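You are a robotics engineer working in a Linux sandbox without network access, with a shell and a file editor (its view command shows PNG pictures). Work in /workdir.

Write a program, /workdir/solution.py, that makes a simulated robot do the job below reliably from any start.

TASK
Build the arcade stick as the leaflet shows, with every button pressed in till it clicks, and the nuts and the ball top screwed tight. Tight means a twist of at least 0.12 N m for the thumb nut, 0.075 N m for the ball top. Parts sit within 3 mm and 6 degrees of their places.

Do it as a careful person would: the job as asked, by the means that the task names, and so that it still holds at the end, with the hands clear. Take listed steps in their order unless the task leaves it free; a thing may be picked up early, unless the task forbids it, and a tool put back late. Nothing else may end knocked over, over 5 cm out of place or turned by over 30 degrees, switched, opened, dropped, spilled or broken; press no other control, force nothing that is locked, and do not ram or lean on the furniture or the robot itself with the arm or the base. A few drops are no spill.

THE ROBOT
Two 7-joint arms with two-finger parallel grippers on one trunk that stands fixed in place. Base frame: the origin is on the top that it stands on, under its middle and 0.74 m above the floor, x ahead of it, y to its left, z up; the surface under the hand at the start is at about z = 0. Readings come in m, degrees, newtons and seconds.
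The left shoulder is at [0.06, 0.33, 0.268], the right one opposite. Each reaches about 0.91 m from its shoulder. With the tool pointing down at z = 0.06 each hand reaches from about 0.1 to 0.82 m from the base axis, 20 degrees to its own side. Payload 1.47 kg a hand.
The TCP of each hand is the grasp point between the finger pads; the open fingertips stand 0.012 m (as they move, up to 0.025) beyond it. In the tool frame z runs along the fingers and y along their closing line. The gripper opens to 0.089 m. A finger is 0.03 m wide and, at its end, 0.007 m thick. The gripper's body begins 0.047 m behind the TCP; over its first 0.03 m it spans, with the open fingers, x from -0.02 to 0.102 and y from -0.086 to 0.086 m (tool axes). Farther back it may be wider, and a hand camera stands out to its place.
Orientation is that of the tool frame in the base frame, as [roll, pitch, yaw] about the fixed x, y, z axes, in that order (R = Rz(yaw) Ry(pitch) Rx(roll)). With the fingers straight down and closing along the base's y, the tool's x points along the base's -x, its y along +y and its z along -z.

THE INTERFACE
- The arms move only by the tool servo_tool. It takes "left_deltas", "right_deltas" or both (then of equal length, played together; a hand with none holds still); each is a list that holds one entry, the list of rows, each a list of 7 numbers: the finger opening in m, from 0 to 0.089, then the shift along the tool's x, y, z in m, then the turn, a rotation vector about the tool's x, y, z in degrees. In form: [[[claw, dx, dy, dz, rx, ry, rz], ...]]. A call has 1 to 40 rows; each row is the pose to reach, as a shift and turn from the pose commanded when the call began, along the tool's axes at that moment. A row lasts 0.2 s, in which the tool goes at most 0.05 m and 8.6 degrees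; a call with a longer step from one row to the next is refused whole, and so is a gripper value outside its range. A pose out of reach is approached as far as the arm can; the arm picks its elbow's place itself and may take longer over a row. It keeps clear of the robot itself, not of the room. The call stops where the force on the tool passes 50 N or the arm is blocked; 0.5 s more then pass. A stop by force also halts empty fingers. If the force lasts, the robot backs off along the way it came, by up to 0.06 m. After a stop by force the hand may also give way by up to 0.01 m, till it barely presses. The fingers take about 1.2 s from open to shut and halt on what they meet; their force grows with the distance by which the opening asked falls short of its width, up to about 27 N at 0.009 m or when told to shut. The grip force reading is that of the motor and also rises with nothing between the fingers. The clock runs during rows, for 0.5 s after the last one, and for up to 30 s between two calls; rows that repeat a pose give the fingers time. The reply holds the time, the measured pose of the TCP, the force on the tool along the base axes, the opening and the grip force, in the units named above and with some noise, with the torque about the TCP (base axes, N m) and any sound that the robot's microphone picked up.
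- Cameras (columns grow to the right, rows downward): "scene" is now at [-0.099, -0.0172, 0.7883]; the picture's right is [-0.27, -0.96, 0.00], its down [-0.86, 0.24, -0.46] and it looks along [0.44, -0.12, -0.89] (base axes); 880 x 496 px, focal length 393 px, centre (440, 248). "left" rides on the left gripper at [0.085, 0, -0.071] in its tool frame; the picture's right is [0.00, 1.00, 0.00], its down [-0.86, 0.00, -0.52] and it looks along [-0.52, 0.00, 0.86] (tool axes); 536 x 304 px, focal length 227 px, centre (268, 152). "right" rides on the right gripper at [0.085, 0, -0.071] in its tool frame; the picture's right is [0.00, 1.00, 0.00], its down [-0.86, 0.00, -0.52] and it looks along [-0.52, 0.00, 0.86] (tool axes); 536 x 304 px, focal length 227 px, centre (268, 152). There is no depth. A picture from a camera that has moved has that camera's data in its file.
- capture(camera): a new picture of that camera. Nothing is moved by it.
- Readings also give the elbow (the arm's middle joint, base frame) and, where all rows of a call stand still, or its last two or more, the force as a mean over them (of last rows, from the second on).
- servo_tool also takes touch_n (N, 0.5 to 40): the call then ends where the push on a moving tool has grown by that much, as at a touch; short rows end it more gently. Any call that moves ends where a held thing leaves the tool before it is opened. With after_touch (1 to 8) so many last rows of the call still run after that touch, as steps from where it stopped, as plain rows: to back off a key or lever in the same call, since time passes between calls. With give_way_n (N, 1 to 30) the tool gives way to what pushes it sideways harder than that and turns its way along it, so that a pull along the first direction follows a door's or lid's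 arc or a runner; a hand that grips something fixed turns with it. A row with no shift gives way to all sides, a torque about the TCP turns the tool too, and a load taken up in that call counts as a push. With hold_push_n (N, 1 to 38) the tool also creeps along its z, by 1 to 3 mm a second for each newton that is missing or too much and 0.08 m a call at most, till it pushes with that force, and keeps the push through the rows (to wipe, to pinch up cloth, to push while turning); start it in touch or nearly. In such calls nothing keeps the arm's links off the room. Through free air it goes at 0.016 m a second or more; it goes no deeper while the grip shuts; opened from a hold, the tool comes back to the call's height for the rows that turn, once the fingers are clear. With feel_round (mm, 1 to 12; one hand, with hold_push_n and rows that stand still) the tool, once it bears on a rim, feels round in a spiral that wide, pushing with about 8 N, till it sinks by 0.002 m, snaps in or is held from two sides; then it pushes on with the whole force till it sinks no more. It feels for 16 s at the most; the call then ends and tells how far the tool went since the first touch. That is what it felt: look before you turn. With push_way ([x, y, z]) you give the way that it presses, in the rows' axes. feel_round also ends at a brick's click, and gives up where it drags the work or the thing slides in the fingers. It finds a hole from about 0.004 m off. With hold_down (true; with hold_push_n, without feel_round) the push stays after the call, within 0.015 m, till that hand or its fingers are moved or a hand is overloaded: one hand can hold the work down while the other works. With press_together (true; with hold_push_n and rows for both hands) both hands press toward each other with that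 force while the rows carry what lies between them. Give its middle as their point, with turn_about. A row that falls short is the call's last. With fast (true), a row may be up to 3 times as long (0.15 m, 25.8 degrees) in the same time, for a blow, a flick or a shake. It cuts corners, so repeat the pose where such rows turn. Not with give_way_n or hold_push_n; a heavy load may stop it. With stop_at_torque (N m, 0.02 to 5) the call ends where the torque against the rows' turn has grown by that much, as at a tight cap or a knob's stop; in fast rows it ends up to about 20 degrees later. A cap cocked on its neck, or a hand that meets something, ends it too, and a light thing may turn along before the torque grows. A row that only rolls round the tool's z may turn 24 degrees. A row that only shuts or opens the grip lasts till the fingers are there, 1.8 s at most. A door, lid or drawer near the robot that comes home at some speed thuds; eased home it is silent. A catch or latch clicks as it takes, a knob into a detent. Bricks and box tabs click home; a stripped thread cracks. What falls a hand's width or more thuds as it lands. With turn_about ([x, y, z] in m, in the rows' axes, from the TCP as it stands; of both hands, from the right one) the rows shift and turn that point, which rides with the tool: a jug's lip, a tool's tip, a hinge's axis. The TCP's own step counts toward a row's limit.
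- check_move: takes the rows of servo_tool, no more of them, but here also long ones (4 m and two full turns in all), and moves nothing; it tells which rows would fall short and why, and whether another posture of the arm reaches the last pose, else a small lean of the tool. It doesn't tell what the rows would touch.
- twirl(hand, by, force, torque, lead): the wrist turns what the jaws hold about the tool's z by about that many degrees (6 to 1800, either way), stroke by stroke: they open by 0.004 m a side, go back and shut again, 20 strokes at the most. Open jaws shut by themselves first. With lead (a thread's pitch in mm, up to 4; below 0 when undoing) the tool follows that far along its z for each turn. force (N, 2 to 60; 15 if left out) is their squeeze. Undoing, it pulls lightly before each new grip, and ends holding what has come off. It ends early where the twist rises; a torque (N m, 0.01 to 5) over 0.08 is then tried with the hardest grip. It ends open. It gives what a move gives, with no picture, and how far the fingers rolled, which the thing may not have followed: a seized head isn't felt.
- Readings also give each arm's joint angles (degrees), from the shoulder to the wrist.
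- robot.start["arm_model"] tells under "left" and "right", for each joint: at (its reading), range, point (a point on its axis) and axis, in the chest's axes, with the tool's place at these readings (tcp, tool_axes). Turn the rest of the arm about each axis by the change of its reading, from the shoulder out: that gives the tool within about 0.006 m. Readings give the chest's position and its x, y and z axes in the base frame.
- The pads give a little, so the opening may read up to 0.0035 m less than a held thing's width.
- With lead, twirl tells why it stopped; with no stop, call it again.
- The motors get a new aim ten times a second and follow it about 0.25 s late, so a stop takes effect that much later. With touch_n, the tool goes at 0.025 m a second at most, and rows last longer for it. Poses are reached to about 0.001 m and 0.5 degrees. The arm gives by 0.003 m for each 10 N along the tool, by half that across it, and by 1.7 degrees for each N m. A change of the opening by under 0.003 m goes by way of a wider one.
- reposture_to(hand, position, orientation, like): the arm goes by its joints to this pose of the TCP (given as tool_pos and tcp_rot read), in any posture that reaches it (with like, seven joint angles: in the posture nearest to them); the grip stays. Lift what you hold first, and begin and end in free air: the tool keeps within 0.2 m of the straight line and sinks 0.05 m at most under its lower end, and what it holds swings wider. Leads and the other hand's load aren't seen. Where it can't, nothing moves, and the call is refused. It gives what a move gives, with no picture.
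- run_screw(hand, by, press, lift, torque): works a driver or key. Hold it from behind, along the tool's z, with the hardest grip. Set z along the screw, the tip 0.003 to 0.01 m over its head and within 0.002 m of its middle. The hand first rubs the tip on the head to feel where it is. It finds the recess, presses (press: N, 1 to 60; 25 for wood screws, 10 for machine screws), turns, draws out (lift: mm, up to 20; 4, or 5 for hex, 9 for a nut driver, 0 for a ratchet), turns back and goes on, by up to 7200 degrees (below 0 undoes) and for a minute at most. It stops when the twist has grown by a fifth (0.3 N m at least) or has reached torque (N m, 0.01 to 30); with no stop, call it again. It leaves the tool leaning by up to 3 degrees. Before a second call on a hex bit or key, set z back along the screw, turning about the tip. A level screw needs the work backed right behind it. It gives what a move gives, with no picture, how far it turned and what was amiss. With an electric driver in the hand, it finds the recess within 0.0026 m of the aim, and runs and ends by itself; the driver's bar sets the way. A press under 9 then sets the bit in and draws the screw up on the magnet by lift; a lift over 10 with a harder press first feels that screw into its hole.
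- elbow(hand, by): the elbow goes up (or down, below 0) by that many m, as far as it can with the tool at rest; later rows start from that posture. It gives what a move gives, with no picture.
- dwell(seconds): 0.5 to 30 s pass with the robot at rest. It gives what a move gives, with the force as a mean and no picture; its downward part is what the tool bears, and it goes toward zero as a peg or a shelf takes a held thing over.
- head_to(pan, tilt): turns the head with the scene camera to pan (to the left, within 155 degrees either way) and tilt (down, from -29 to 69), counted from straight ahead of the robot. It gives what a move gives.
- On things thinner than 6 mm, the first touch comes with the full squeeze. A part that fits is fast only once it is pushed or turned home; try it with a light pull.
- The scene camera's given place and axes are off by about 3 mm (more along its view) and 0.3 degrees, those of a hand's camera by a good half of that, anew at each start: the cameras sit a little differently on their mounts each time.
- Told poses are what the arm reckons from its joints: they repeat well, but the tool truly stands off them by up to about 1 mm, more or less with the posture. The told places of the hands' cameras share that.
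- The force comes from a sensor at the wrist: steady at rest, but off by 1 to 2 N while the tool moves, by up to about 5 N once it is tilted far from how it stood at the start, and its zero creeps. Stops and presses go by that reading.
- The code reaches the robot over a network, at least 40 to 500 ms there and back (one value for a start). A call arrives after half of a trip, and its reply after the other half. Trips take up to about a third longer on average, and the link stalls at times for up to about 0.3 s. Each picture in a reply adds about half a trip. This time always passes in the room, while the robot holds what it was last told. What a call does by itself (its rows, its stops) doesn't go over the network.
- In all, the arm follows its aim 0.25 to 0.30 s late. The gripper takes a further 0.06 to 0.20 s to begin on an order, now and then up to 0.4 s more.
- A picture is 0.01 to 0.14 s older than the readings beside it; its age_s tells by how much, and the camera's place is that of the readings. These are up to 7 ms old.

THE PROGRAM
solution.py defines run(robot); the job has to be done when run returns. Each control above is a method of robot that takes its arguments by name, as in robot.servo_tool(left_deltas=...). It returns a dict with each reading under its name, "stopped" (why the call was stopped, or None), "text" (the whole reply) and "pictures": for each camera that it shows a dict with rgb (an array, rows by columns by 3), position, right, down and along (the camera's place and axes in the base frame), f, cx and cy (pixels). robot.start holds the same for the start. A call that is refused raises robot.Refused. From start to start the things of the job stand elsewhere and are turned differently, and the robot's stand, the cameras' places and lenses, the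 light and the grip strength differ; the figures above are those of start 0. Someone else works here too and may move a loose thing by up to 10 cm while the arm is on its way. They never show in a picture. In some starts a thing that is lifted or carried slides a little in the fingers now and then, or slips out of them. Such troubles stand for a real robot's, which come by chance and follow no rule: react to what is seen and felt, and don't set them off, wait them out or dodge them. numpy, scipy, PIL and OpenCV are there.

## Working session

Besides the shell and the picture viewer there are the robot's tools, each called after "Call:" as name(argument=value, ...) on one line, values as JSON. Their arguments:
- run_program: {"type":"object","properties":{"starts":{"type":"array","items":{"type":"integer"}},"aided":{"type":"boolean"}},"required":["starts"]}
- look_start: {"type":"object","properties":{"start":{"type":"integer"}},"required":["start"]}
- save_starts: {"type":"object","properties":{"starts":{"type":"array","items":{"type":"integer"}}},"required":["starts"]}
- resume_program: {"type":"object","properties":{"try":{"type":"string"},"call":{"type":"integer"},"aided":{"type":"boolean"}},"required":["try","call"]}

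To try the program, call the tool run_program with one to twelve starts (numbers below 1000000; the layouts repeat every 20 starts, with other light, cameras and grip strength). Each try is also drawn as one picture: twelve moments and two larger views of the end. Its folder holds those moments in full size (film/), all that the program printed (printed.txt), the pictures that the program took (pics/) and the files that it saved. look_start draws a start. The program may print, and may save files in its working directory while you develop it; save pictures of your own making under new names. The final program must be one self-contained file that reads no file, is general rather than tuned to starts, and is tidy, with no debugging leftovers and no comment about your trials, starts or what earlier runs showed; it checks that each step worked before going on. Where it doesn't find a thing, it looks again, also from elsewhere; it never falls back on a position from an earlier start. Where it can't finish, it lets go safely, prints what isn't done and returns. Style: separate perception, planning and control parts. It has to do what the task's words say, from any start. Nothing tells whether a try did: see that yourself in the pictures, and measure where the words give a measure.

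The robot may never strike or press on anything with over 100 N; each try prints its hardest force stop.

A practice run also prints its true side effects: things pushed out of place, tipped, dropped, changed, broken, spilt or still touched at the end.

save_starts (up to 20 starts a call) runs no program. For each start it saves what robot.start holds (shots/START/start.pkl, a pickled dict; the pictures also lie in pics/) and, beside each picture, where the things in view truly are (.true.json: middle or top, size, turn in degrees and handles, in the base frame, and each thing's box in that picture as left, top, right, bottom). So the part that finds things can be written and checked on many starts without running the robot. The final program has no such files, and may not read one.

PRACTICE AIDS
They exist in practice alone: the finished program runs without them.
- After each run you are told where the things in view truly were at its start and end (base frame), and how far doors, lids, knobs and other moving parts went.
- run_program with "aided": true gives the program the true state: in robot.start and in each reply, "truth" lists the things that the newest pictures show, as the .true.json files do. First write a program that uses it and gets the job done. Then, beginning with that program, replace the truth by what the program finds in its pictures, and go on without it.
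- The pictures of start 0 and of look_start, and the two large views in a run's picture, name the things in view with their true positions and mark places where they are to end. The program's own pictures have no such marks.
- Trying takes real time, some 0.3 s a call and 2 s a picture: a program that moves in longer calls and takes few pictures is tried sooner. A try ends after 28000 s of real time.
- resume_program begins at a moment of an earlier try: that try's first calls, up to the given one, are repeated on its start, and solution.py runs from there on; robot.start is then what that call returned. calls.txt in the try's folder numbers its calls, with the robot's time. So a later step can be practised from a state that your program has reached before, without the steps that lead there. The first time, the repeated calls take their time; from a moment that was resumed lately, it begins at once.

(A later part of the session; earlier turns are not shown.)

```bash
cd /workdir && cat src/geometry.py src/robot_model.py src/parts.py
```

```text
import copy
import itertools
from dataclasses import dataclass, field

import cv2
import numpy as np
from scipy.spatial.transform import Rotation


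# ============================================================================
# Geometry
# ============================================================================

MM = 0.001
UP = np.array([0.0, 0.0, 1.0])


def rot_z(deg):
    a = np.radians(np.asarray(deg, float))
    c, s, o, i = np.cos(a), np.sin(a), np.zeros_like(a), np.ones_like(a)
    return np.stack([c, -s, o, s, c, o, o, o, i], -1).reshape(a.shape + (3, 3))


def rot_y(deg):
    a = np.radians(np.asarray(deg, float))
    c, s, o, i = np.cos(a), np.sin(a), np.zeros_like(a), np.ones_like(a)
    return np.stack([c, o, s, o, i, o, -s, o, c], -1).reshape(a.shape + (3, 3))


def rot_vec(deg):
    return Rotation.from_rotvec(deg, degrees=True).as_matrix()


def turn_of(R):
    return Rotation.from_matrix(R).as_rotvec(degrees=True)


def wrap(deg, period=360.0):
    return (np.asarray(deg) + period / 2) % period - period / 2


def norm(v):
    return np.linalg.norm(v, axis=-1)


def unit(v):
    return v / np.maximum(norm(v), 1e-12)[..., None]


def bearing(v):
    return float(np.degrees(np.arctan2(v[1], v[0])))


class Pose:
    """A rigid frame: place p and axes R. `a @ b` chains frames, `a(x)` maps points."""

    def __init__(self, p=(0.0, 0.0, 0.0), R=None):
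        self.p = np.array(p, float)
        self.R = np.eye(3) if R is None else np.array(R, float)

    def __matmul__(self, other):
        return Pose(self(other.p), self.R @ other.R)

    def __call__(self, points):
        return np.asarray(points, float) @ self.R.T + self.p

    def inverse(self):
        return Pose(-self.p @ self.R, self.R.T)

    def shifted(self, by):
        return Pose(self.p + by, self.R)

    def raised(self, by):
        return self.shifted(by * UP)

    @property
    def yaw(self):
        return bearing(self.R[:, 0])

    @property
    def tilt(self):
        return float(np.degrees(np.arccos(np.clip(self.R[2, 2], -1, 1))))


def upright(p, yaw=0.0):
    return Pose(p, rot_z(yaw))


def tool_down(heading=0.0, pitch=0.0):
    """Tool axes with the fingers down and the camera facing `heading`; `pitch` swings the fingertips that way."""
    return rot_z(heading) @ rot_y(-pitch) @ np.diag([-1.0, 1.0, -1.0])


LOG = []  # DEV
def log(*items):  # DEV
    with np.printoptions(precision=2, suppress=True, linewidth=200), open('log.txt', 'a') as out:  # DEV
        print(*items, file=out)  # DEV
from geometry import *
# ============================================================================
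# The robot's build
# ============================================================================

FULL_OPEN = 0.089
FINGER_HALF_WIDTH = 0.015
CAMERA_IN_TOOL = Pose([0.085, 0.0, -0.071], [[0, -0.8567, -0.5158], [1, 0, 0], [0, -0.5158, 0.8567]])


def fingertip(width):
    """How far the fingertips stand beyond the TCP at this opening."""
    return np.sqrt(0.055 ** 2 - (width / 2 - 0.0095) ** 2) - 0.0305


def sphere_chain(a, b, radius):
    """Rows of x, y, z, radius (m) that fill a capsule given in mm."""
    a, b = np.array(a, float), np.array(b, float)
    steps = np.linspace(0, 1, int(np.ceil(norm(b - a) / radius)) + 1)[:, None]
    return np.c_[a + steps * (b - a), np.full(len(steps), radius)] * MM


def finger_spheres(width):
    half, tip = width / 2 / MM, fingertip(width) / MM
    rows = []
    for side in (1, -1):
        rows += [(x, side * (half + 3.3), tip - z, 3.6) for x in (-12, -4, 4, 12) for z in (3.6, 12)]
        rows += [(x, side * (half + 6), tip - z, 7) for x in (-7, 7) for z in (17, 31)]
        rows += [(0, side * (half + y), tip - z, 14) for y, z in ((8, 46), (22, 59), (34, 68))]
    return np.array(rows) * MM


PALM_SPHERES = np.array([
    (0, -30, -68, 25), (0, 0, -68, 25), (0, 30, -68, 25), (0, -20, -100, 34), (0, 20, -100, 34), (0, 0, -135, 46),
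    (0, 0, -170, 50), (-38, 0, -100, 29), (62, 0, -105, 14), (92, 0, -82, 22)]) * MM

LINK_CAPSULES = [
    (0, (0, 0, -240), (0, 0, -20), 48), (0, (0, 0, 0), (0, 70, 0), 52),
    (1, (0, 72, 40), (0, 72, 115), 48), (1, (0, 20, 125), (0, 0, 190), 48),
    (2, (15, 0, 225), (52, 0, 293), 52),
    (3, (0, -20, 0), (0, -72, 0), 54), (3, (-25, -85, 30), (-77, -85, 85), 35), (3, (-77, -50, 98), (-77, 0, 100), 44),
    (3, (-77, 0, 140), (-77, 0, 220), 42),
    (4, (0, -25, -100), (0, -60, -85), 38), (4, (0, -62, -55), (0, -62, 0), 33),
    (5, (0, -15, 0), (-76, 0, -14), 39), (5, (-40, 0, 30), (-76, 0, 50), 39)]

HEAD_POLE = np.vstack([sphere_chain((0, 0, 10), (0, 0, 30), 62), sphere_chain((0, 0, 105), (58, 0, 105), 30),
                       sphere_chain((0, 0, 130), (-160, 0, 740), 28), sphere_chain((-125, 0, 830), (-125, 0, 831), 100)])


class Kinematics:
    """One arm: its frames for given joint angles, and its postures for a given tool pose."""

    UPPER = np.array([0.0525, 0.0, 0.293])
    FORE = np.array([-0.0775, 0.0, 0.3425])
    HAND = np.array([-0.076, 0.0, 0.247])

    def __init__(self, model, chest):
        self.shoulder = np.array(model['point'][0]) + chest
        odd = np.sign(model['axis'][0][2])
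        self.sign = np.array([odd, 1, odd, 1, odd, 1, odd])
        self.low, self.high = np.array(model['range'], float).T
        chains = [(link, sphere_chain(a, b, r)) for link, a, b, r in LINK_CAPSULES]
        self.links = [np.vstack([c for link, c in chains if link == k]) for k in range(6)]
        self.link_of = np.concatenate([np.full(len(s), k) for k, s in enumerate(self.links)])

    def frames(self, q):
        """Axes and origins of the seven links; the last is the tool."""
        a = np.asarray(q, float) * self.sign
        axes = [rot_z(a[..., 0])]
        for j in range(1, 7):
            axes.append(axes[-1] @ (rot_y(a[..., j]) if j % 2 else rot_z(a[..., j] + (180 if j == 6 else 0))))
        shoulder = np.broadcast_to(self.shoulder, a.shape[:-1] + (3,))
        elbow = shoulder + axes[2] @ self.UPPER
        wrist = elbow + axes[3] @ self.FORE
        return axes, [shoulder, shoulder, shoulder, elbow, wrist, wrist, wrist + axes[5] @ self.HAND]

    def tool(self, q):
        axes, origins = self.frames(q)
        return Pose(origins[6], axes[6])

    def spheres(self, q, hand):
        """Centres and radii of the spheres round the links, followed by those of `hand` (tool frame)."""
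        axes, origins = self.frames(q)
        groups = self.links + [hand]
        centres = [s[:, :3] @ np.swapaxes(R, -1, -2) + o[..., None, :] for s, R, o in zip(groups, axes, origins)]
        return np.concatenate(centres, -2), np.concatenate([s[:, 3] for s in groups])

    def jacobian(self, q):
        axes, origins = self.frames(q)
        spin = np.stack([axes[j][..., 1 if j % 2 else 2] * self.sign[j] for j in range(7)], -2)
        lever = origins[6][..., None, :] - np.stack(origins, -2)
        return np.swapaxes(np.concatenate([np.cross(spin, lever), spin], -1), -1, -2)

    def follow(self, q, shift, turn=(0, 0, 0), steps=4):
        """Joint angles along a straight tool move, taking the least joint motion as the servo does."""
        twist = np.r_[shift, np.radians(turn)] / steps

        def advance(at):
            J = self.jacobian(at)
            Jt = np.swapaxes(J, -1, -2)
            return np.degrees(Jt @ np.linalg.inv(J @ Jt + 1e-7 * np.eye(6)) @ twist)

        path = [np.array(q, float)]
        for _ in range(steps):
            path.append(path[-1] + advance(path[-1] + advance(path[-1]) / 2))
        return np.stack(path)

    def limit_gap(self, q):
        return np.minimum(q - self.low, self.high - q)

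    def postures(self, pose, step=4.0):
        """Joint angles, sampled along the arm's free motion, that put the tool at `pose`."""
        psi = np.radians(np.arange(0, 360, step))[:, None]
        z = pose.R[:, 2]
        x6 = np.cos(psi) * pose.R[:, 0] + np.sin(psi) * pose.R[:, 1]
        span = pose.p - self.HAND[2] * z - self.HAND[0] * x6 - self.shoulder
        upper, fore = norm(self.UPPER), norm(self.FORE)
        with np.errstate(invalid='ignore'):
            bend = np.arccos((norm(span) ** 2 - upper ** 2 - fore ** 2) / (2 * upper * fore))
            q4 = np.degrees(bend + np.arctan2(*self.UPPER[::2]) - np.arctan2(*self.FORE[::2]))
            local = self.UPPER @ rot_y(q4) + self.FORE
            along, across = span @ z, np.sum(span * x6, 1)
            spread = np.arccos(local[:, 2] / np.hypot(along, across))
        found = []
        for side in (1, -1):
            t = (np.arctan2(across, along) + side * spread)[:, None]
            z4 = np.cos(t) * z + np.sin(t) * x6
            x4 = unit(span - local[:, 2:] * z4) * np.sign(local[:, :1])
            y4, y6 = np.cross(z4, x4), np.cross(z, x6)
            R3 = np.stack([x4, y4, z4], -1) @ rot_y(-q4)
            q5 = np.arctan2(-np.sum(y6 * x4, 1), np.sum(y6 * y4, 1))
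            for lean in (1, -1):
                q1 = np.arctan2(lean * R3[:, 1, 2], lean * R3[:, 0, 2])
                q2 = lean * np.arccos(np.clip(R3[:, 2, 2], -1, 1))
                q3 = np.arctan2(lean * R3[:, 2, 1], -lean * R3[:, 2, 0])
                found.append(np.degrees(np.stack([q1, q2, q3, np.radians(q4), q5, -t[:, 0], -psi[:, 0] - np.pi], 1)))
        q = np.concatenate(found)
        q = q[np.isfinite(q).all(1)] * self.sign
        q[:, [0, 2, 4, 5, 6]] = wrap(q[:, [0, 2, 4, 5, 6]])
        return q[(self.limit_gap(q) > 0).all(1)]


from robot_model import *
# ============================================================================
# The kit. A part's frame has its origin in the middle of its underside;
# for the case, the panel and the board, x runs to the leaflet's right and y to its back.
# ============================================================================

def drum(radius, low, high=None, at=(0, 0)):
    """Corners of an upright cylinder, or of a flat disc, given in mm."""
    a = np.linspace(0, 2 * np.pi, 48, endpoint=False)
    rim = np.c_[np.cos(a), np.sin(a)] * radius + at
    return np.vstack([np.c_[rim, np.full(len(a), z)] for z in {low, low if high is None else high}]) * MM


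def block(xs, ys, zs):
    """Corners of a box, or of a flat rectangle, given in mm."""
    return np.array(list(itertools.product(xs, ys, zs)), float) * MM


def dome(radius, centre_z):
    heights = radius * np.sin(np.radians(np.arange(-84, 90, 7)))
    return np.vstack([drum(np.sqrt(radius ** 2 - h ** 2), centre_z + h) for h in heights if centre_z + h >= 0])


def slab(half_x, half_y, corner, low, high=None):
    """Corners of a box, or of a flat rectangle, with rounded upright edges, given in mm."""
    return np.vstack([drum(corner, low, high, (sx * (half_x - corner), sy * (half_y - corner)))[::4]
                      for sx in (1, -1) for sy in (1, -1)])


ANY = np.zeros(3)
DARKER = np.full(3, 1 / 3)
BLUER = np.array([0.7, 0.0, -0.7])


@dataclass
class Shape:
    """Convex `pieces` from the bottom up, and `sunk` ones that show only through the last of them.

    `contrast` tells for the first pieces how they differ in colour from what surrounds them.
    """
    pieces: list
    contrast: tuple = ()
    sunk: tuple = ()

    def placed(self, pose):
        return Shape([pose(piece) for piece in self.pieces], self.contrast, tuple(pose(piece) for piece in self.sunk))


def button_shape(body, flange, cap, contrast=()):
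    return Shape([drum(body, 1, 20.4), drum(flange, 20.4, 23.5), drum(cap, 23.5, 28.5)], contrast)


@dataclass(eq=False)
class Kind:
    """A kind of part: how many there are, its look and its size. A `symmetry` of 0 means that it is round."""
    name: str
    count: int
    shape: Shape
    colours: tuple
    height: float
    radius: float = 0.0
    half: tuple = (0.0, 0.0)
    symmetry: float = 0.0

    @property
    def reach(self):
        return self.radius + float(norm(np.array(self.half)))


STUDS = np.array([(-98, 63), (98, 63), (98, -63), (-98, -63)])
LEVER_AT = np.array([-58, -6])
BOARD_AT = np.array([40, 30])
TEAL_HOLES = np.array([(2, 2), (40, 10), (78, 6)])
ORANGE_HOLES = np.array([(2, -36), (40, -28), (78, -32)])
WHITE_HOLES = np.array([(-8, 50), (25, 50), (58, 50)])

PANEL_PRINT = [slab(110, 75, 6, 3), block((-86, 86), (-68, -64), (3,)), drum(33, 3, at=LEVER_AT), drum(29.5, 3, at=LEVER_AT)]
PANEL_CONTRAST = (-DARKER, -BLUER, BLUER, -BLUER)
PANEL_HOLES = [drum(radius, 3, at=at) for radius, holes in
               ((11.2, [LEVER_AT]), (15.45, TEAL_HOLES), (15.45, ORANGE_HOLES), (12.4, WHITE_HOLES)) for at in holes]

CASE = Kind('case', 1, Shape([slab(110, 75, 6, 0, 48), slab(102, 67, 12, 48)], (BLUER, -BLUER, -BLUER), (slab(102, 67, 12, 8),)),
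            ('navy',), 0.048, half=(0.11, 0.075), symmetry=360)
PANEL = Kind('panel', 1, Shape(PANEL_PRINT + PANEL_HOLES, PANEL_CONTRAST), ('pale teal',), 0.003, half=(0.11, 0.075), symmetry=360)
LEVER = Kind('lever unit', 1, Shape([block((-25.7, 25.7), (-25.7, 25.7), (0, 15)), block((-26, 26), (-26, 26), (31, 33)),
                                     drum(4.5, 33, 73), drum(3, 73, 83)], (DARKER,)),
             ('dark', 'white', 'red'), 0.034, half=(0.026, 0.026), symmetry=90)
BOARD = Kind('encoder board', 1, Shape([block((-33, 33), (-20, 20), (0, 1.6)), block((-6, 6), (-6, 6), (1.6, 3)),
                                        drum(2.3, 1.6, at=(-26, 0)), drum(2.3, 1.6, at=(26, 0)),
                                        block((-11, 11), (11, 20), (1.6, 10)), block((-26, 26), (-20, -12), (1.6, 11))]),
             ('blue',), 0.011, half=(0.033, 0.02), symmetry=360)
NUT = Kind('thumb nut', 4, Shape([drum(9.9, 5, 16), drum(2.6, 16)], (ANY, DARKER)), ('brass',), 0.016, 0.01)
TEAL = Kind('teal button', 3, button_shape(14.3, 16.3, 11.3), ('teal',), 0.029, 0.0165)
ORANGE = Kind('orange button', 3, button_shape(14.3, 16.3, 11.3), ('orange',), 0.029, 0.0165)
WHITE = Kind('white button', 3, button_shape(11.5, 13.4, 9, (ANY, -DARKER)), ('white',), 0.029, 0.0135)
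SLEEVE = Kind('shaft sleeve', 1, Shape([drum(7, 0, 38)], (DARKER,)), ('dark',), 0.038, 0.007)
WASHER = Kind('dust washer', 1, Shape([drum(19, 0, 2.5), drum(7.3, 2.5)], (DARKER,)), ('dark',), 0.003, 0.019)
BALL = Kind('ball top', 1, Shape([dome(17.3, 14.8)]), ('orange',), 0.032, 0.0175)
LOOSE_KINDS = [LEVER, BOARD, NUT, TEAL, ORANGE, WHITE, SLEEVE, WASHER, BALL]
STAND_HEIGHT = {PANEL: 0.012, WASHER: 0.010}


@dataclass
class Solid:
    """An upright prism on the table: a rectangle (`half`) grown by `radius`, up to height `top`."""
    centre: np.ndarray
    top: float
    radius: float = 0.0
    half: tuple = (0.0, 0.0)
    yaw: float = 0.0

    def plan_distance(self, points):
        local = np.abs((points[..., :2] - self.centre[:2]) @ rot_z(self.yaw)[:2, :2]) - self.half
        return norm(np.maximum(local, 0)) + np.minimum(local.max(-1), 0) - self.radius

    def distance(self, points):
        side, above = self.plan_distance(points), points[..., 2] - self.top
        return np.hypot(np.maximum(side, 0), np.maximum(above, 0)) + np.minimum(np.maximum(side, above), 0)


@dataclass
class Room:
    """The fixed surroundings: the wall on the right, and the leaflets (y from, y to, x of the foot) that lean at the back."""
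    wall_y: float
    leaflets: list

    LEAFLET_NORMAL = np.array([-0.81, 0.0, 0.587])
    LEAFLET_HEIGHT = 0.27
    LEAFLET_DEPTH = 0.19

    def distance(self, points):
        x, y, z = np.moveaxis(points, -1, 0)
        gap = np.minimum(y - self.wall_y, min(foot for *_, foot in self.leaflets) + self.LEAFLET_DEPTH - x)
        for low, high, foot in self.leaflets:
            front = np.maximum((points - (foot, 0, 0)) @ self.LEAFLET_NORMAL, z - self.LEAFLET_HEIGHT)
            beside = np.maximum(low - y, y - high)
            gap = np.minimum(gap, np.hypot(np.maximum(front, 0), np.maximum(beside, 0)) + np.minimum(np.maximum(front, beside), 0))
        return gap
```

```bash
cd /workdir && cat src/vision.py src/finders.py
```

```text
from parts import *
# ============================================================================
# Perception: pictures and shape matching
# ============================================================================

def finger_pieces(width):
    """Convex pieces (tool frame) that cover the fingers and their links."""
    half, tip = width / 2 / MM, fingertip(width) / MM
    pieces = [block((-16.5, 16.5), (half, half + 7.5), (tip + 0.5, tip - 12)),
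              block((-16.5, 16.5), (half, half + 13), (tip - 10, tip - 40)),
              block((-15, 15), (half, half + 19), (tip - 33, tip - 46)),
              np.vstack([block((-12, 12), (half, half + 22), (tip - 43,)), block((-14, 14), (8, 52 + 0.6 * half), (-62,))])]
    return pieces + [piece * (1, -1, 1) for piece in pieces]


class Picture:
    """A picture with its camera's geometry, a mask of what the robot hides, and colour and edge maps."""

    HUES = {'orange': (10, 29, 0.55), 'brass': (35, 56, 0.42), 'teal': (170, 198, 0.42), 'blue': (210, 232, 0.45),
            'pale teal': (165, 205, 0.1), 'navy': (205, 245, 0.22), 'red': (-15, 9, 0.4)}
    EDGE_NOISE = 0.022

    def __init__(self, shot, correction, robot_spheres, fingers=()):
        self.told = Pose(shot['position'], np.column_stack([shot['right'], shot['down'], shot['along']]))
        self.lens = (float(shot['f']), shot['cx'] - 0.5, shot['cy'] - 0.5)
        self.correct(correction)
        rgb = np.asarray(shot['rgb'], np.float32)
        self.size = np.array(rgb.shape[1::-1])
        self.clear = self._clear_of(robot_spheres, fingers)

        grey = self.clear & (np.ptp(rgb, axis=2) < 0.25 * rgb.max(2)) & (rgb.max(2) > 35) & (rgb.max(2) < 240)
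        neutral = np.median(rgb[grey], 0) if grey.sum() > 500 else np.full(3, 110, np.float32)
        self.rgb = cv2.GaussianBlur(rgb * (110 / neutral), (0, 0), 0.7)
        gx, gy = (cv2.Sobel(np.log(self.rgb + 14), cv2.CV_32F, *order) / 8 for order in ((1, 0), (0, 1)))
        self.gradient = np.stack([gx, gy], 2) * self.clear[..., None, None]
        xx, xy, yy = (gx * gx).mean(2), (gx * gy).mean(2), (gy * gy).mean(2)
        self.edges = np.dstack([xx - yy, 2 * xy]) / (xx + yy + self.EDGE_NOISE ** 2)[..., None]
        self.edges[~self.clear] = 0
        self.colours = self._colour_masks()

    def correct(self, correction):
        """Sets the camera's geometry: the told one, shifted (mm), turned (degrees) and zoomed (percent)."""
        self.correction = np.array(correction, float)
        camera = self.told @ Pose(self.correction[:3] * MM, rot_vec(self.correction[3:6]))
        f, cx, cy = self.lens
        self.eye, self.f = camera.p, f * (1 + self.correction[6] / 100)
        self.matrix = np.array([[self.f, 0, cx], [0, self.f, cy], [0, 0, 1]]) @ camera.R.T

    def without(self, pieces):
        """The same picture with the convex `pieces` masked out as well."""
        hidden = np.zeros(self.clear.shape, np.uint8)
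        for piece in pieces:
            if ((piece - self.eye) @ self.matrix[2]).min() > 0.01:
                cv2.fillConvexPoly(hidden, cv2.convexHull(self.project(piece).round().astype(np.int32)), 1)
        masked = copy.copy(self)
        masked.clear = self.clear & (cv2.dilate(hidden, np.ones((5, 5), np.uint8)) == 0)
        return masked

    def _clear_of(self, spheres, fingers):
        rays = unit(self.rays(np.dstack(np.meshgrid(*(np.arange(2, n, 4) for n in self.size)))))
        centres = spheres[:, :3] - self.eye
        ahead = rays.astype(np.float32) @ centres.T.astype(np.float32)
        hit = (ahead > np.sqrt(np.maximum(norm(centres) ** 2 - spheres[:, 3] ** 2, 0))).any(-1)
        hidden = cv2.resize(hit.astype(np.uint8), tuple(self.size), interpolation=cv2.INTER_NEAREST)
        for piece in fingers:
            cv2.fillConvexPoly(hidden, cv2.convexHull(self.project(piece).round().astype(np.int32)), 1)
        hidden[[0, -1]] = hidden[:, [0, -1]] = 1
        return cv2.dilate(hidden, np.ones((3, 3), np.uint8)) == 0

    def _colour_masks(self):
        hue, saturation, value = cv2.split(cv2.cvtColor(self.rgb, cv2.COLOR_RGB2HSV))
        masks = {name: ((hue - low) % 360 < high - low) & (saturation > least) & (value > 22)
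                 for name, (low, high, least) in self.HUES.items()}
        plain = np.where(self.clear & (saturation < 0.25), value, 110)[::4, ::4]
        around = cv2.medianBlur(np.clip(plain, 0, 255).astype(np.uint8), 25).astype(np.float32)
        relative = value / np.maximum(cv2.resize(around, tuple(self.size)), 40)
        masks['white'] = (relative > 1.27) & (saturation < 0.2)
        masks['dark'] = (relative < 0.6) & (saturation < 0.3)
        return {name: mask & self.clear for name, mask in masks.items()}

    def project(self, points):
        h = (points - self.eye) @ self.matrix.T
        return h[..., :2] / np.maximum(h[..., 2:], 0.01)

    def rays(self, pixels):
        pixels = np.asarray(pixels, float)
        return np.concatenate([pixels, np.ones_like(pixels[..., :1])], -1) @ np.linalg.inv(self.matrix).T

    def on_level(self, pixels, z):
        """Where the rays through `pixels` meet the level z."""
        rays = self.rays(pixels)
        return self.eye + rays * (z - self.eye[2]) / np.minimum(rays[..., 2:], -1e-3)

    def pixel_size(self, point):
        return float(max((point - self.eye) @ self.matrix[2], 0.01) / self.f)

    def at(self, image, pixels):
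        """Values of `image` at the nearest pixels; beyond the border, those of the border."""
        u, v = np.moveaxis(np.clip(pixels + 0.5, 0, self.size - 1).astype(int), -1, 0)
        return image[v, u]

    def sees(self, points):
        return self.at(self.clear, self.project(points))


@dataclass
class Outline:
    """Points on a shape's visible edges (part frame), with their normals in the picture and their pieces' contrast."""
    points: np.ndarray
    normals: np.ndarray
    contrast: np.ndarray

    def agreement(self, picture, pixels):
        """How well the picture's edges at `pixels` run along the outline, from -1 to 1."""
        nx, ny = self.normals.T
        aligned = np.sum(picture.at(picture.edges, pixels) * np.c_[nx * nx - ny * ny, 2 * nx * ny], -1)
        if not self.contrast.any():
            return aligned
        gx, gy = np.einsum('...nak,nk->a...n', picture.at(picture.gradient, pixels), self.contrast)
        outward, along = gx * nx + gy * ny, gx * ny - gy * nx
        signed = (outward * np.abs(outward) - along ** 2) / (gx * gx + gy * gy + picture.EDGE_NOISE ** 2)
        return np.where(self.contrast.any(1), signed, aligned)


class Hull:
    """A convex piece's silhouette in a picture."""

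    def __init__(self, picture, piece, pose):
        pixels = picture.project(pose(piece))
        order = cv2.convexHull(pixels.astype(np.float32), returnPoints=False)[:, 0]
        self.corners, self.pixels = piece[order], pixels[order]
        run = np.roll(self.pixels, -1, 0) - self.pixels
        self.outward = unit(run[:, ::-1] * (1, -1))
        self.lengths = np.r_[0, np.cumsum(norm(run))]

    def samples(self, spacing):
        along = np.arange(min(spacing, self.lengths[-1]) / 2, self.lengths[-1], spacing)
        side = np.searchsorted(self.lengths, along, 'right') - 1
        share = ((along - self.lengths[side]) / np.diff(self.lengths)[side])[:, None]
        return self.corners[side] * (1 - share) + np.roll(self.corners, -1, 0)[side] * share, self.outward[side]

    def distance(self, pixels):
        return (pixels @ self.outward.T - np.sum(self.pixels * self.outward, 1)).max(1)


def outline(picture, shape, pose, count=130):
    """The edges of `shape` at `pose`; each piece hides those behind it."""
    pieces = shape.pieces[::1 if pose.inverse()(picture.eye)[2] > 0 else -1]
    hulls = [Hull(picture, piece, pose) for piece in (*pieces, *shape.sunk)]
    spacing = max(sum(hull.lengths[-1] for hull in hulls) / count, 1.2)
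    points, normals, contrast = [], [], []
    for k, hull in enumerate(hulls):
        samples, outward = hull.samples(spacing)
        pixels = picture.project(pose(samples))
        free = np.ones(len(samples), bool)
        for cover in hulls[k + 1:len(pieces)]:
            free &= cover.distance(pixels) > 0.7
        if shape.sunk and k >= len(pieces) - 1:
            free &= hulls[-1 if k < len(pieces) else len(pieces) - 1].distance(pixels) < 0
        points.append(samples[free])
        normals.append(outward[free])
        contrast.append(np.tile(shape.contrast[k] if k < len(shape.contrast) else ANY, (free.sum(), 1)))
    return Outline(np.vstack(points), np.vstack(normals), np.vstack(contrast))


def support(picture, edges, pose, shifts):
    """For each shift of the pose, the outline's summed agreement with the picture and the count of its visible points."""
    pixels = picture.project(pose(edges.points) + shifts[:, None])
    return edges.agreement(picture, pixels).sum(1), picture.at(picture.clear, pixels).sum(1)


def search(pictures, shape, pose, span, step, turns=(0,), count=90):
    """The pose within `span` of `pose`, and turned by one of `turns`, that the pictures support best."""
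    ticks = np.arange(-int(span / step), int(span / step) + 1) * step
    shifts = np.array([(x, y, 0) for x in ticks for y in ticks if np.hypot(x, y) <= span + step / 2])
    best = (-np.inf, pose)
    for turn in turns:
        turned = Pose(pose.p, rot_z(turn) @ pose.R)
        outlines = [outline(picture, shape, turned, count) for picture in pictures]
        agreement, seen = np.sum([support(p, edges, turned, shifts) for p, edges in zip(pictures, outlines)], 0)
        score = agreement / np.maximum(seen, 0.6 * max(len(edges.points) for edges in outlines))
        if score.max() > best[0]:
            best = (score.max(), turned.shifted(shifts[score.argmax()]))
    return best[1]


def nearest_edges(picture, edges, pixels, reach):
    """For each outline pixel, the signed distance to the strongest edge across it, and whether there is one."""
    steps = np.arange(-reach - 0.75, reach + 0.76, 0.25)
    grid = (pixels[:, None] + steps[:, None] * edges.normals[:, None]).astype(np.float32)
    profile = cv2.remap(picture.rgb, grid[..., 0], grid[..., 1], cv2.INTER_CUBIC, borderMode=cv2.BORDER_REPLICATE)
    rise = (profile[:, 4:] - profile[:, :-4]) / (profile.mean(1, keepdims=True) + 30)
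    slope = np.where(edges.contrast.any(1)[:, None], np.einsum('nsk,nk->ns', rise, edges.contrast), norm(rise))
    peak = np.clip(slope.argmax(1), 1, slope.shape[1] - 2)
    before, top, after = (slope[np.arange(len(peak)), peak + k] for k in (-1, 0, 1))
    offset = steps[2:-2][peak] + 0.25 * np.clip((before - after) / (2 * (before - 2 * top + after) - 1e-9), -1, 1)
    aligned = edges.agreement(picture, pixels + offset[:, None] * edges.normals) > 0.3
    return offset, aligned & (top >= np.maximum(before, after))


@dataclass
class Fit:
    """A fitted pose; `quality` is the share of the visible outline that lies on edges, `seen` the share that is visible."""
    pose: Pose
    quality: float
    seen: float


SLIDE = (0, 1)
SLIDE_AND_TURN = (0, 1, 5)
LEVEL = (0, 1, 2, 5)
FREE = (0, 1, 2, 3, 4, 5)
CAMERA = (6, 7, 8, 9, 10, 11, 12)
CAMERA_STIFFNESS = (0.7, 0.7, 0.3, 70, 70, 70, 8)


def refine(pictures, shape, pose, freedoms, reaches=(2.5, 1.5, 1.5), count=200, trust=0.05):
    """Moves `pose` along its `freedoms` till the outline lies on the pictures' edges.

    The freedoms count x, y, z, the turns about them, and then the entries of the pictures' common correction.
    `trust` holds the pose at its first value where the edges say little.
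    """
    stiffness = np.r_[np.full(6, trust), CAMERA_STIFFNESS][list(freedoms)]
    departure = np.r_[np.zeros(6), pictures[0].correction][list(freedoms)]

    def moved(values):
        change = np.zeros(13)
        change[list(freedoms)] = values
        if max(freedoms) in CAMERA:
            for picture in pictures:
                picture.correct(correction + change[6:])
        return Pose(pose.p + change[:3] * MM, rot_vec(change[3:6]) @ pose.R)

    def across(trial):
        return np.concatenate([np.sum(p.project(trial(e.points)) * e.normals, 1) for p, e in zip(pictures, outlines)])

    for reach in (*reaches, None):
        correction = pictures[0].correction
        outlines = [outline(picture, shape, pose, count) for picture in pictures]
        measured = [(*nearest_edges(p, e, p.project(pose(e.points)), reach or 1.5), p.sees(pose(e.points)))
                    for p, e in zip(pictures, outlines) if len(e.points)]
        if not measured:
            return Fit(pose, 0.0, 0.0)
        offset, found, visible = map(np.concatenate, zip(*measured))
        found &= visible
        if reach is None or found.sum() < 8:
            break
        now = across(pose)
        slopes = np.column_stack([(across(moved(0.1 * axis)) - now) / 0.1 for axis in np.eye(len(freedoms))])[found]
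        values = np.zeros(len(freedoms))
        for scale in (reach, reach / 2, reach / 4, reach / 4):
            weighted = slopes.T / (1 + ((slopes @ values - offset[found]) / scale) ** 2)
            values = np.linalg.solve(weighted @ slopes + np.diag(stiffness), weighted @ offset[found] - stiffness * departure)
        pose, departure = moved(values), departure + values
    closeness = np.where(found, np.exp(-0.5 * (offset / 0.8) ** 2), 0)
    return Fit(pose, float(closeness.sum() / max(visible.sum(), 8)), float(visible.mean()))


def colour_share(picture, kind, pose, colours=None):
    """The share of the part's visible silhouette that shows its colours."""
    pixels = picture.project(pose(np.vstack(kind.shape.pieces)))
    low = np.clip(pixels.min(0).astype(int), 0, picture.size - 1)
    high = np.clip(pixels.max(0).astype(int) + 2, low + 1, picture.size)
    inside = np.zeros((high - low)[::-1], np.uint8)
    cv2.fillConvexPoly(inside, cv2.convexHull((np.clip(pixels - low, -5000, 5000)).round().astype(np.int32)), 1)
    window = np.s_[low[1]:high[1], low[0]:high[0]]
    inside = (inside > 0) & picture.clear[window]
    coloured = np.any([picture.colours[name][window] for name in colours or kind.colours], 0)
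    return float((coloured & inside).sum() / max(inside.sum(), 1))


from vision import *
# ============================================================================
# Perception: finding the room and the parts
# ============================================================================

CELL = 0.0025
TABLE_X = np.arange(-0.07, 0.74, CELL)
TABLE_Y = np.arange(-1.05, 0.50, CELL)


def table_grid(z):
    return np.dstack([*np.meshgrid(TABLE_X, TABLE_Y, indexing='ij'), np.full((len(TABLE_X), len(TABLE_Y)), z)])


def from_above(pictures, z, value):
    """The mean of `value(picture, pixels, points)` over the pictures that see each cell of the level z, and their count."""
    points = table_grid(z)
    total, count = np.zeros((2, *points.shape[:2]), np.float32)
    for picture in pictures:
        pixels = picture.project(points)
        seen = picture.at(picture.clear, pixels)
        total[seen] += value(picture, pixels[seen], points[seen])
        count += seen
    return total / np.maximum(count, 1), count


def colour_from_above(pictures, z, colours):
    return from_above(pictures, z, lambda picture, pixels, _: np.any([picture.at(picture.colours[c], pixels) for c in colours], 0))[0]


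def lines_from_above(pictures, direction):
    """How much each cell of the table looks like an edge that runs along `direction`."""
    def agreement(picture, pixels, points):
        tx, ty = unit(picture.project(points + MM * np.array(direction)) - pixels).T
        return np.sum(picture.at(picture.edges, pixels) * np.c_[ty * ty - tx * tx, -2 * tx * ty], 1)
    return from_above(pictures, 0.0, agreement)


def find_wall(pictures, left_of_it):
    """The y of the line where the table meets the wall on the right, or None."""
    agreement, count = lines_from_above(pictures, (1, 0, 0))
    length = (count > 0).sum(0) * CELL
    score = agreement.sum(0) * CELL / np.maximum(length, 0.3) * (TABLE_Y < left_of_it)
    if score.max() < 0.4:
        return None
    nearest = TABLE_Y[score > max(0.4, 0.75 * score.max())].max()
    around = (TABLE_Y > nearest - 0.015) & (TABLE_Y < nearest + CELL) & (score > 0.3)
    return float(np.average(TABLE_Y[around], weights=score[around]))


def find_leaflets(pictures, beyond):
    """The long edges across the back of the table at x > `beyond`, as (y from, y to, x)."""
    agreement, _ = lines_from_above(pictures, (0, 1, 0))
    edge = cv2.blur(cv2.dilate(agreement, np.ones((3, 1))), (9, 1)) > 0.45
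    edge = cv2.morphologyEx((edge & (TABLE_X > beyond)[:, None]).astype(np.uint8), cv2.MORPH_CLOSE, np.ones((1, 5)))
    edge = cv2.morphologyEx(edge, cv2.MORPH_OPEN, np.ones((1, int(0.17 / CELL) | 1)))
    leaflets = []
    for left, top, width, *_ in sorted(cv2.connectedComponentsWithStats(edge)[2][1:].tolist(), key=lambda box: box[1]):
        low, high, foot = TABLE_Y[left] - 0.008, TABLE_Y[left + width - 1] + 0.008, TABLE_X[top] + CELL
        if not any(a < (low + high) / 2 < b for a, b, _ in leaflets):
            leaflets.append((low, high, foot))
    return leaflets


def stencil(size, inside):
    """A filter that averages over the cells within `size` of its middle where `inside(points)` holds."""
    ticks = np.arange(-int(size / CELL), int(size / CELL) + 1) * CELL
    weights = inside(np.dstack(np.meshgrid(ticks, ticks, indexing='ij'))).astype(np.float32)
    return weights / weights.sum()


def peaks(score, least, apart, most):
    """Table positions of the strongest local maxima."""
    score, found, cells = score.copy(), [], int(apart / CELL)
    while len(found) < most and score.max() > least:
        i, j = np.unravel_index(score.argmax(), score.shape)
        found.append(np.array([TABLE_X[i], TABLE_Y[j], 0.0]))
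        cv2.circle(score, (int(j), int(i)), cells, 0, -1)
    return found


def find_case(pictures):
    """The open case, by its navy rim."""
    navy = colour_from_above(pictures, CASE.height, CASE.colours)
    guesses = []
    for yaw in range(-150, -29, 10):
        def band(low, high):
            edge = Solid(np.zeros(2), 0, 0, CASE.half, yaw)
            return stencil(0.17, lambda xy: (edge.plan_distance(xy) > low) & (edge.plan_distance(xy) < high))
        score = cv2.filter2D(navy, -1, band(-0.01, 0) - 0.5 * band(-1, -0.035) - 0.7 * band(0.015, 0.03))
        guesses += [(score.max(), upright(p, yaw)) for p in peaks(score, 0.25, 0.1, 1)]
    if not guesses:
        return None
    pose = search(pictures, CASE.shape, max(guesses, key=lambda guess: guess[0])[1], 0.012, 0.0015, np.arange(-7, 7.1, 1))
    fit = refine(pictures, CASE.shape, pose, SLIDE_AND_TURN)
    return fit if fit.quality > 0.35 else None


def find_panel(pictures):
    """The loose panel, on its rest or on the table, by its printed ring and its holes."""
    z = STAND_HEIGHT[PANEL]
    teal = colour_from_above(pictures, z + PANEL.height, PANEL.colours)
    ring = sum(weight * stencil(0.046, lambda xy: np.abs(norm(xy) - radius) < 0.003)
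               for radius, weight in ((0.021, -0.6), (0.031, 1), (0.041, -0.6)))
    to_ring = Pose(np.r_[LEVER_AT * MM, 0])
    about_ring = PANEL.shape.placed(to_ring.inverse())
    fits = []
    for centre in peaks(cv2.filter2D(teal, -1, ring), 0.12, 0.05, 3):
        near = sorted(pictures, key=lambda picture: norm(picture.eye - centre) - picture.sees(centre))[:2]
        pose = search(near, about_ring, upright(centre + z * UP), 0.004, 0.002, np.arange(0, 360, 3.0))
        pose = search(near, about_ring, pose, 0.003, 0.001, np.arange(-3, 3.1, 1))
        fits.append(refine(pictures, PANEL.shape, pose @ to_ring.inverse(), SLIDE_AND_TURN))
        if fits[-1].quality > 0.5:
            break
    fits += [refine(pictures, PANEL.shape, fit.pose.raised(-z), SLIDE_AND_TURN, (8, 5, 2.5, 1.5)) for fit in fits]
    return max((fit for fit in fits if fit.quality > 0.35 and fit.seen > 0.1), key=lambda fit: fit.quality, default=None)


LEAST_COLOUR = {LEVER: 0.05, BOARD: 0.25, NUT: 0.3, WHITE: 0.3, WASHER: 0.4}
USUAL_QUALITY = {LEVER: 0.8, BOARD: 0.8, NUT: 0.85, SLEEVE: 0.8, WASHER: 0.75, BALL: 0.9}


def merit(kind, fit):
    """A fit's quality in relation to what a true part of this kind reaches."""
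    return fit.quality / USUAL_QUALITY.get(kind, 0.68)


def match_part(picture, kind, pose, span):
    """The best fit of an upright part of this kind near `pose`, at any turn."""
    step = 1.3 * picture.pixel_size(pose.p)
    if kind.symmetry:
        pose = search([picture], kind.shape, pose, span, max(1.7 * step, 0.002), np.arange(0, kind.symmetry, 7.5), count=60)
        pose = search([picture], kind.shape, pose, 0.004, step, (-5, -2.5, 0, 2.5, 5))
        return refine([picture], kind.shape, pose, SLIDE_AND_TURN)
    return refine([picture], kind.shape, search([picture], kind.shape, pose, span, step), SLIDE)


def find_parts(picture, kinds, free):
    """The upright parts (kind, fit) that the picture shows where `free(points)` holds, the surest first."""
    found = []
    for kind in kinds:
        foot = STAND_HEIGHT.get(kind, 0.0)
        level = foot + 0.7 * kind.height
        size = kind.radius or kind.half[1]
        disc = stencil(3 * size, lambda xy: norm(xy) < size)
        surround = stencil(3 * size, lambda xy: (norm(xy) > 2 * size) & (norm(xy) < 3 * size))
        colour = colour_from_above([picture], level, kind.colours)
        colour[colour > 0] *= free(table_grid(level)[colour > 0])
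        least = LEAST_COLOUR.get(kind, 0.45)
        score = cv2.filter2D(colour, -1, disc - (0.3 if kind is LEVER else 0.7) * surround)
        for centre in peaks(score, 0.6 * least, 1.6 * size, kind.count + 4):
            fit = match_part(picture, kind, upright(centre + foot * UP), (1.5 if kind is LEVER else 0.6) * size + 0.003)
            if merit(kind, fit) > 0.68 and fit.seen > 0.6 and colour_share(picture, kind, fit.pose) > least:
                found.append((kind, fit))
    distinct = []
    for kind, fit in sorted(found, key=lambda entry: -merit(*entry)):
        if not any(overlap(kind, fit.pose, other, known.pose) for other, known in distinct):
            distinct.append((kind, fit))
    return distinct


def overlap(kind, pose, other, other_pose):
    """Whether two parts could not both stand where they are said to."""
    return norm(pose.p[:2] - other_pose.p[:2]) < sum(k.radius or k.half[1] for k in (kind, other)) - 0.006
```

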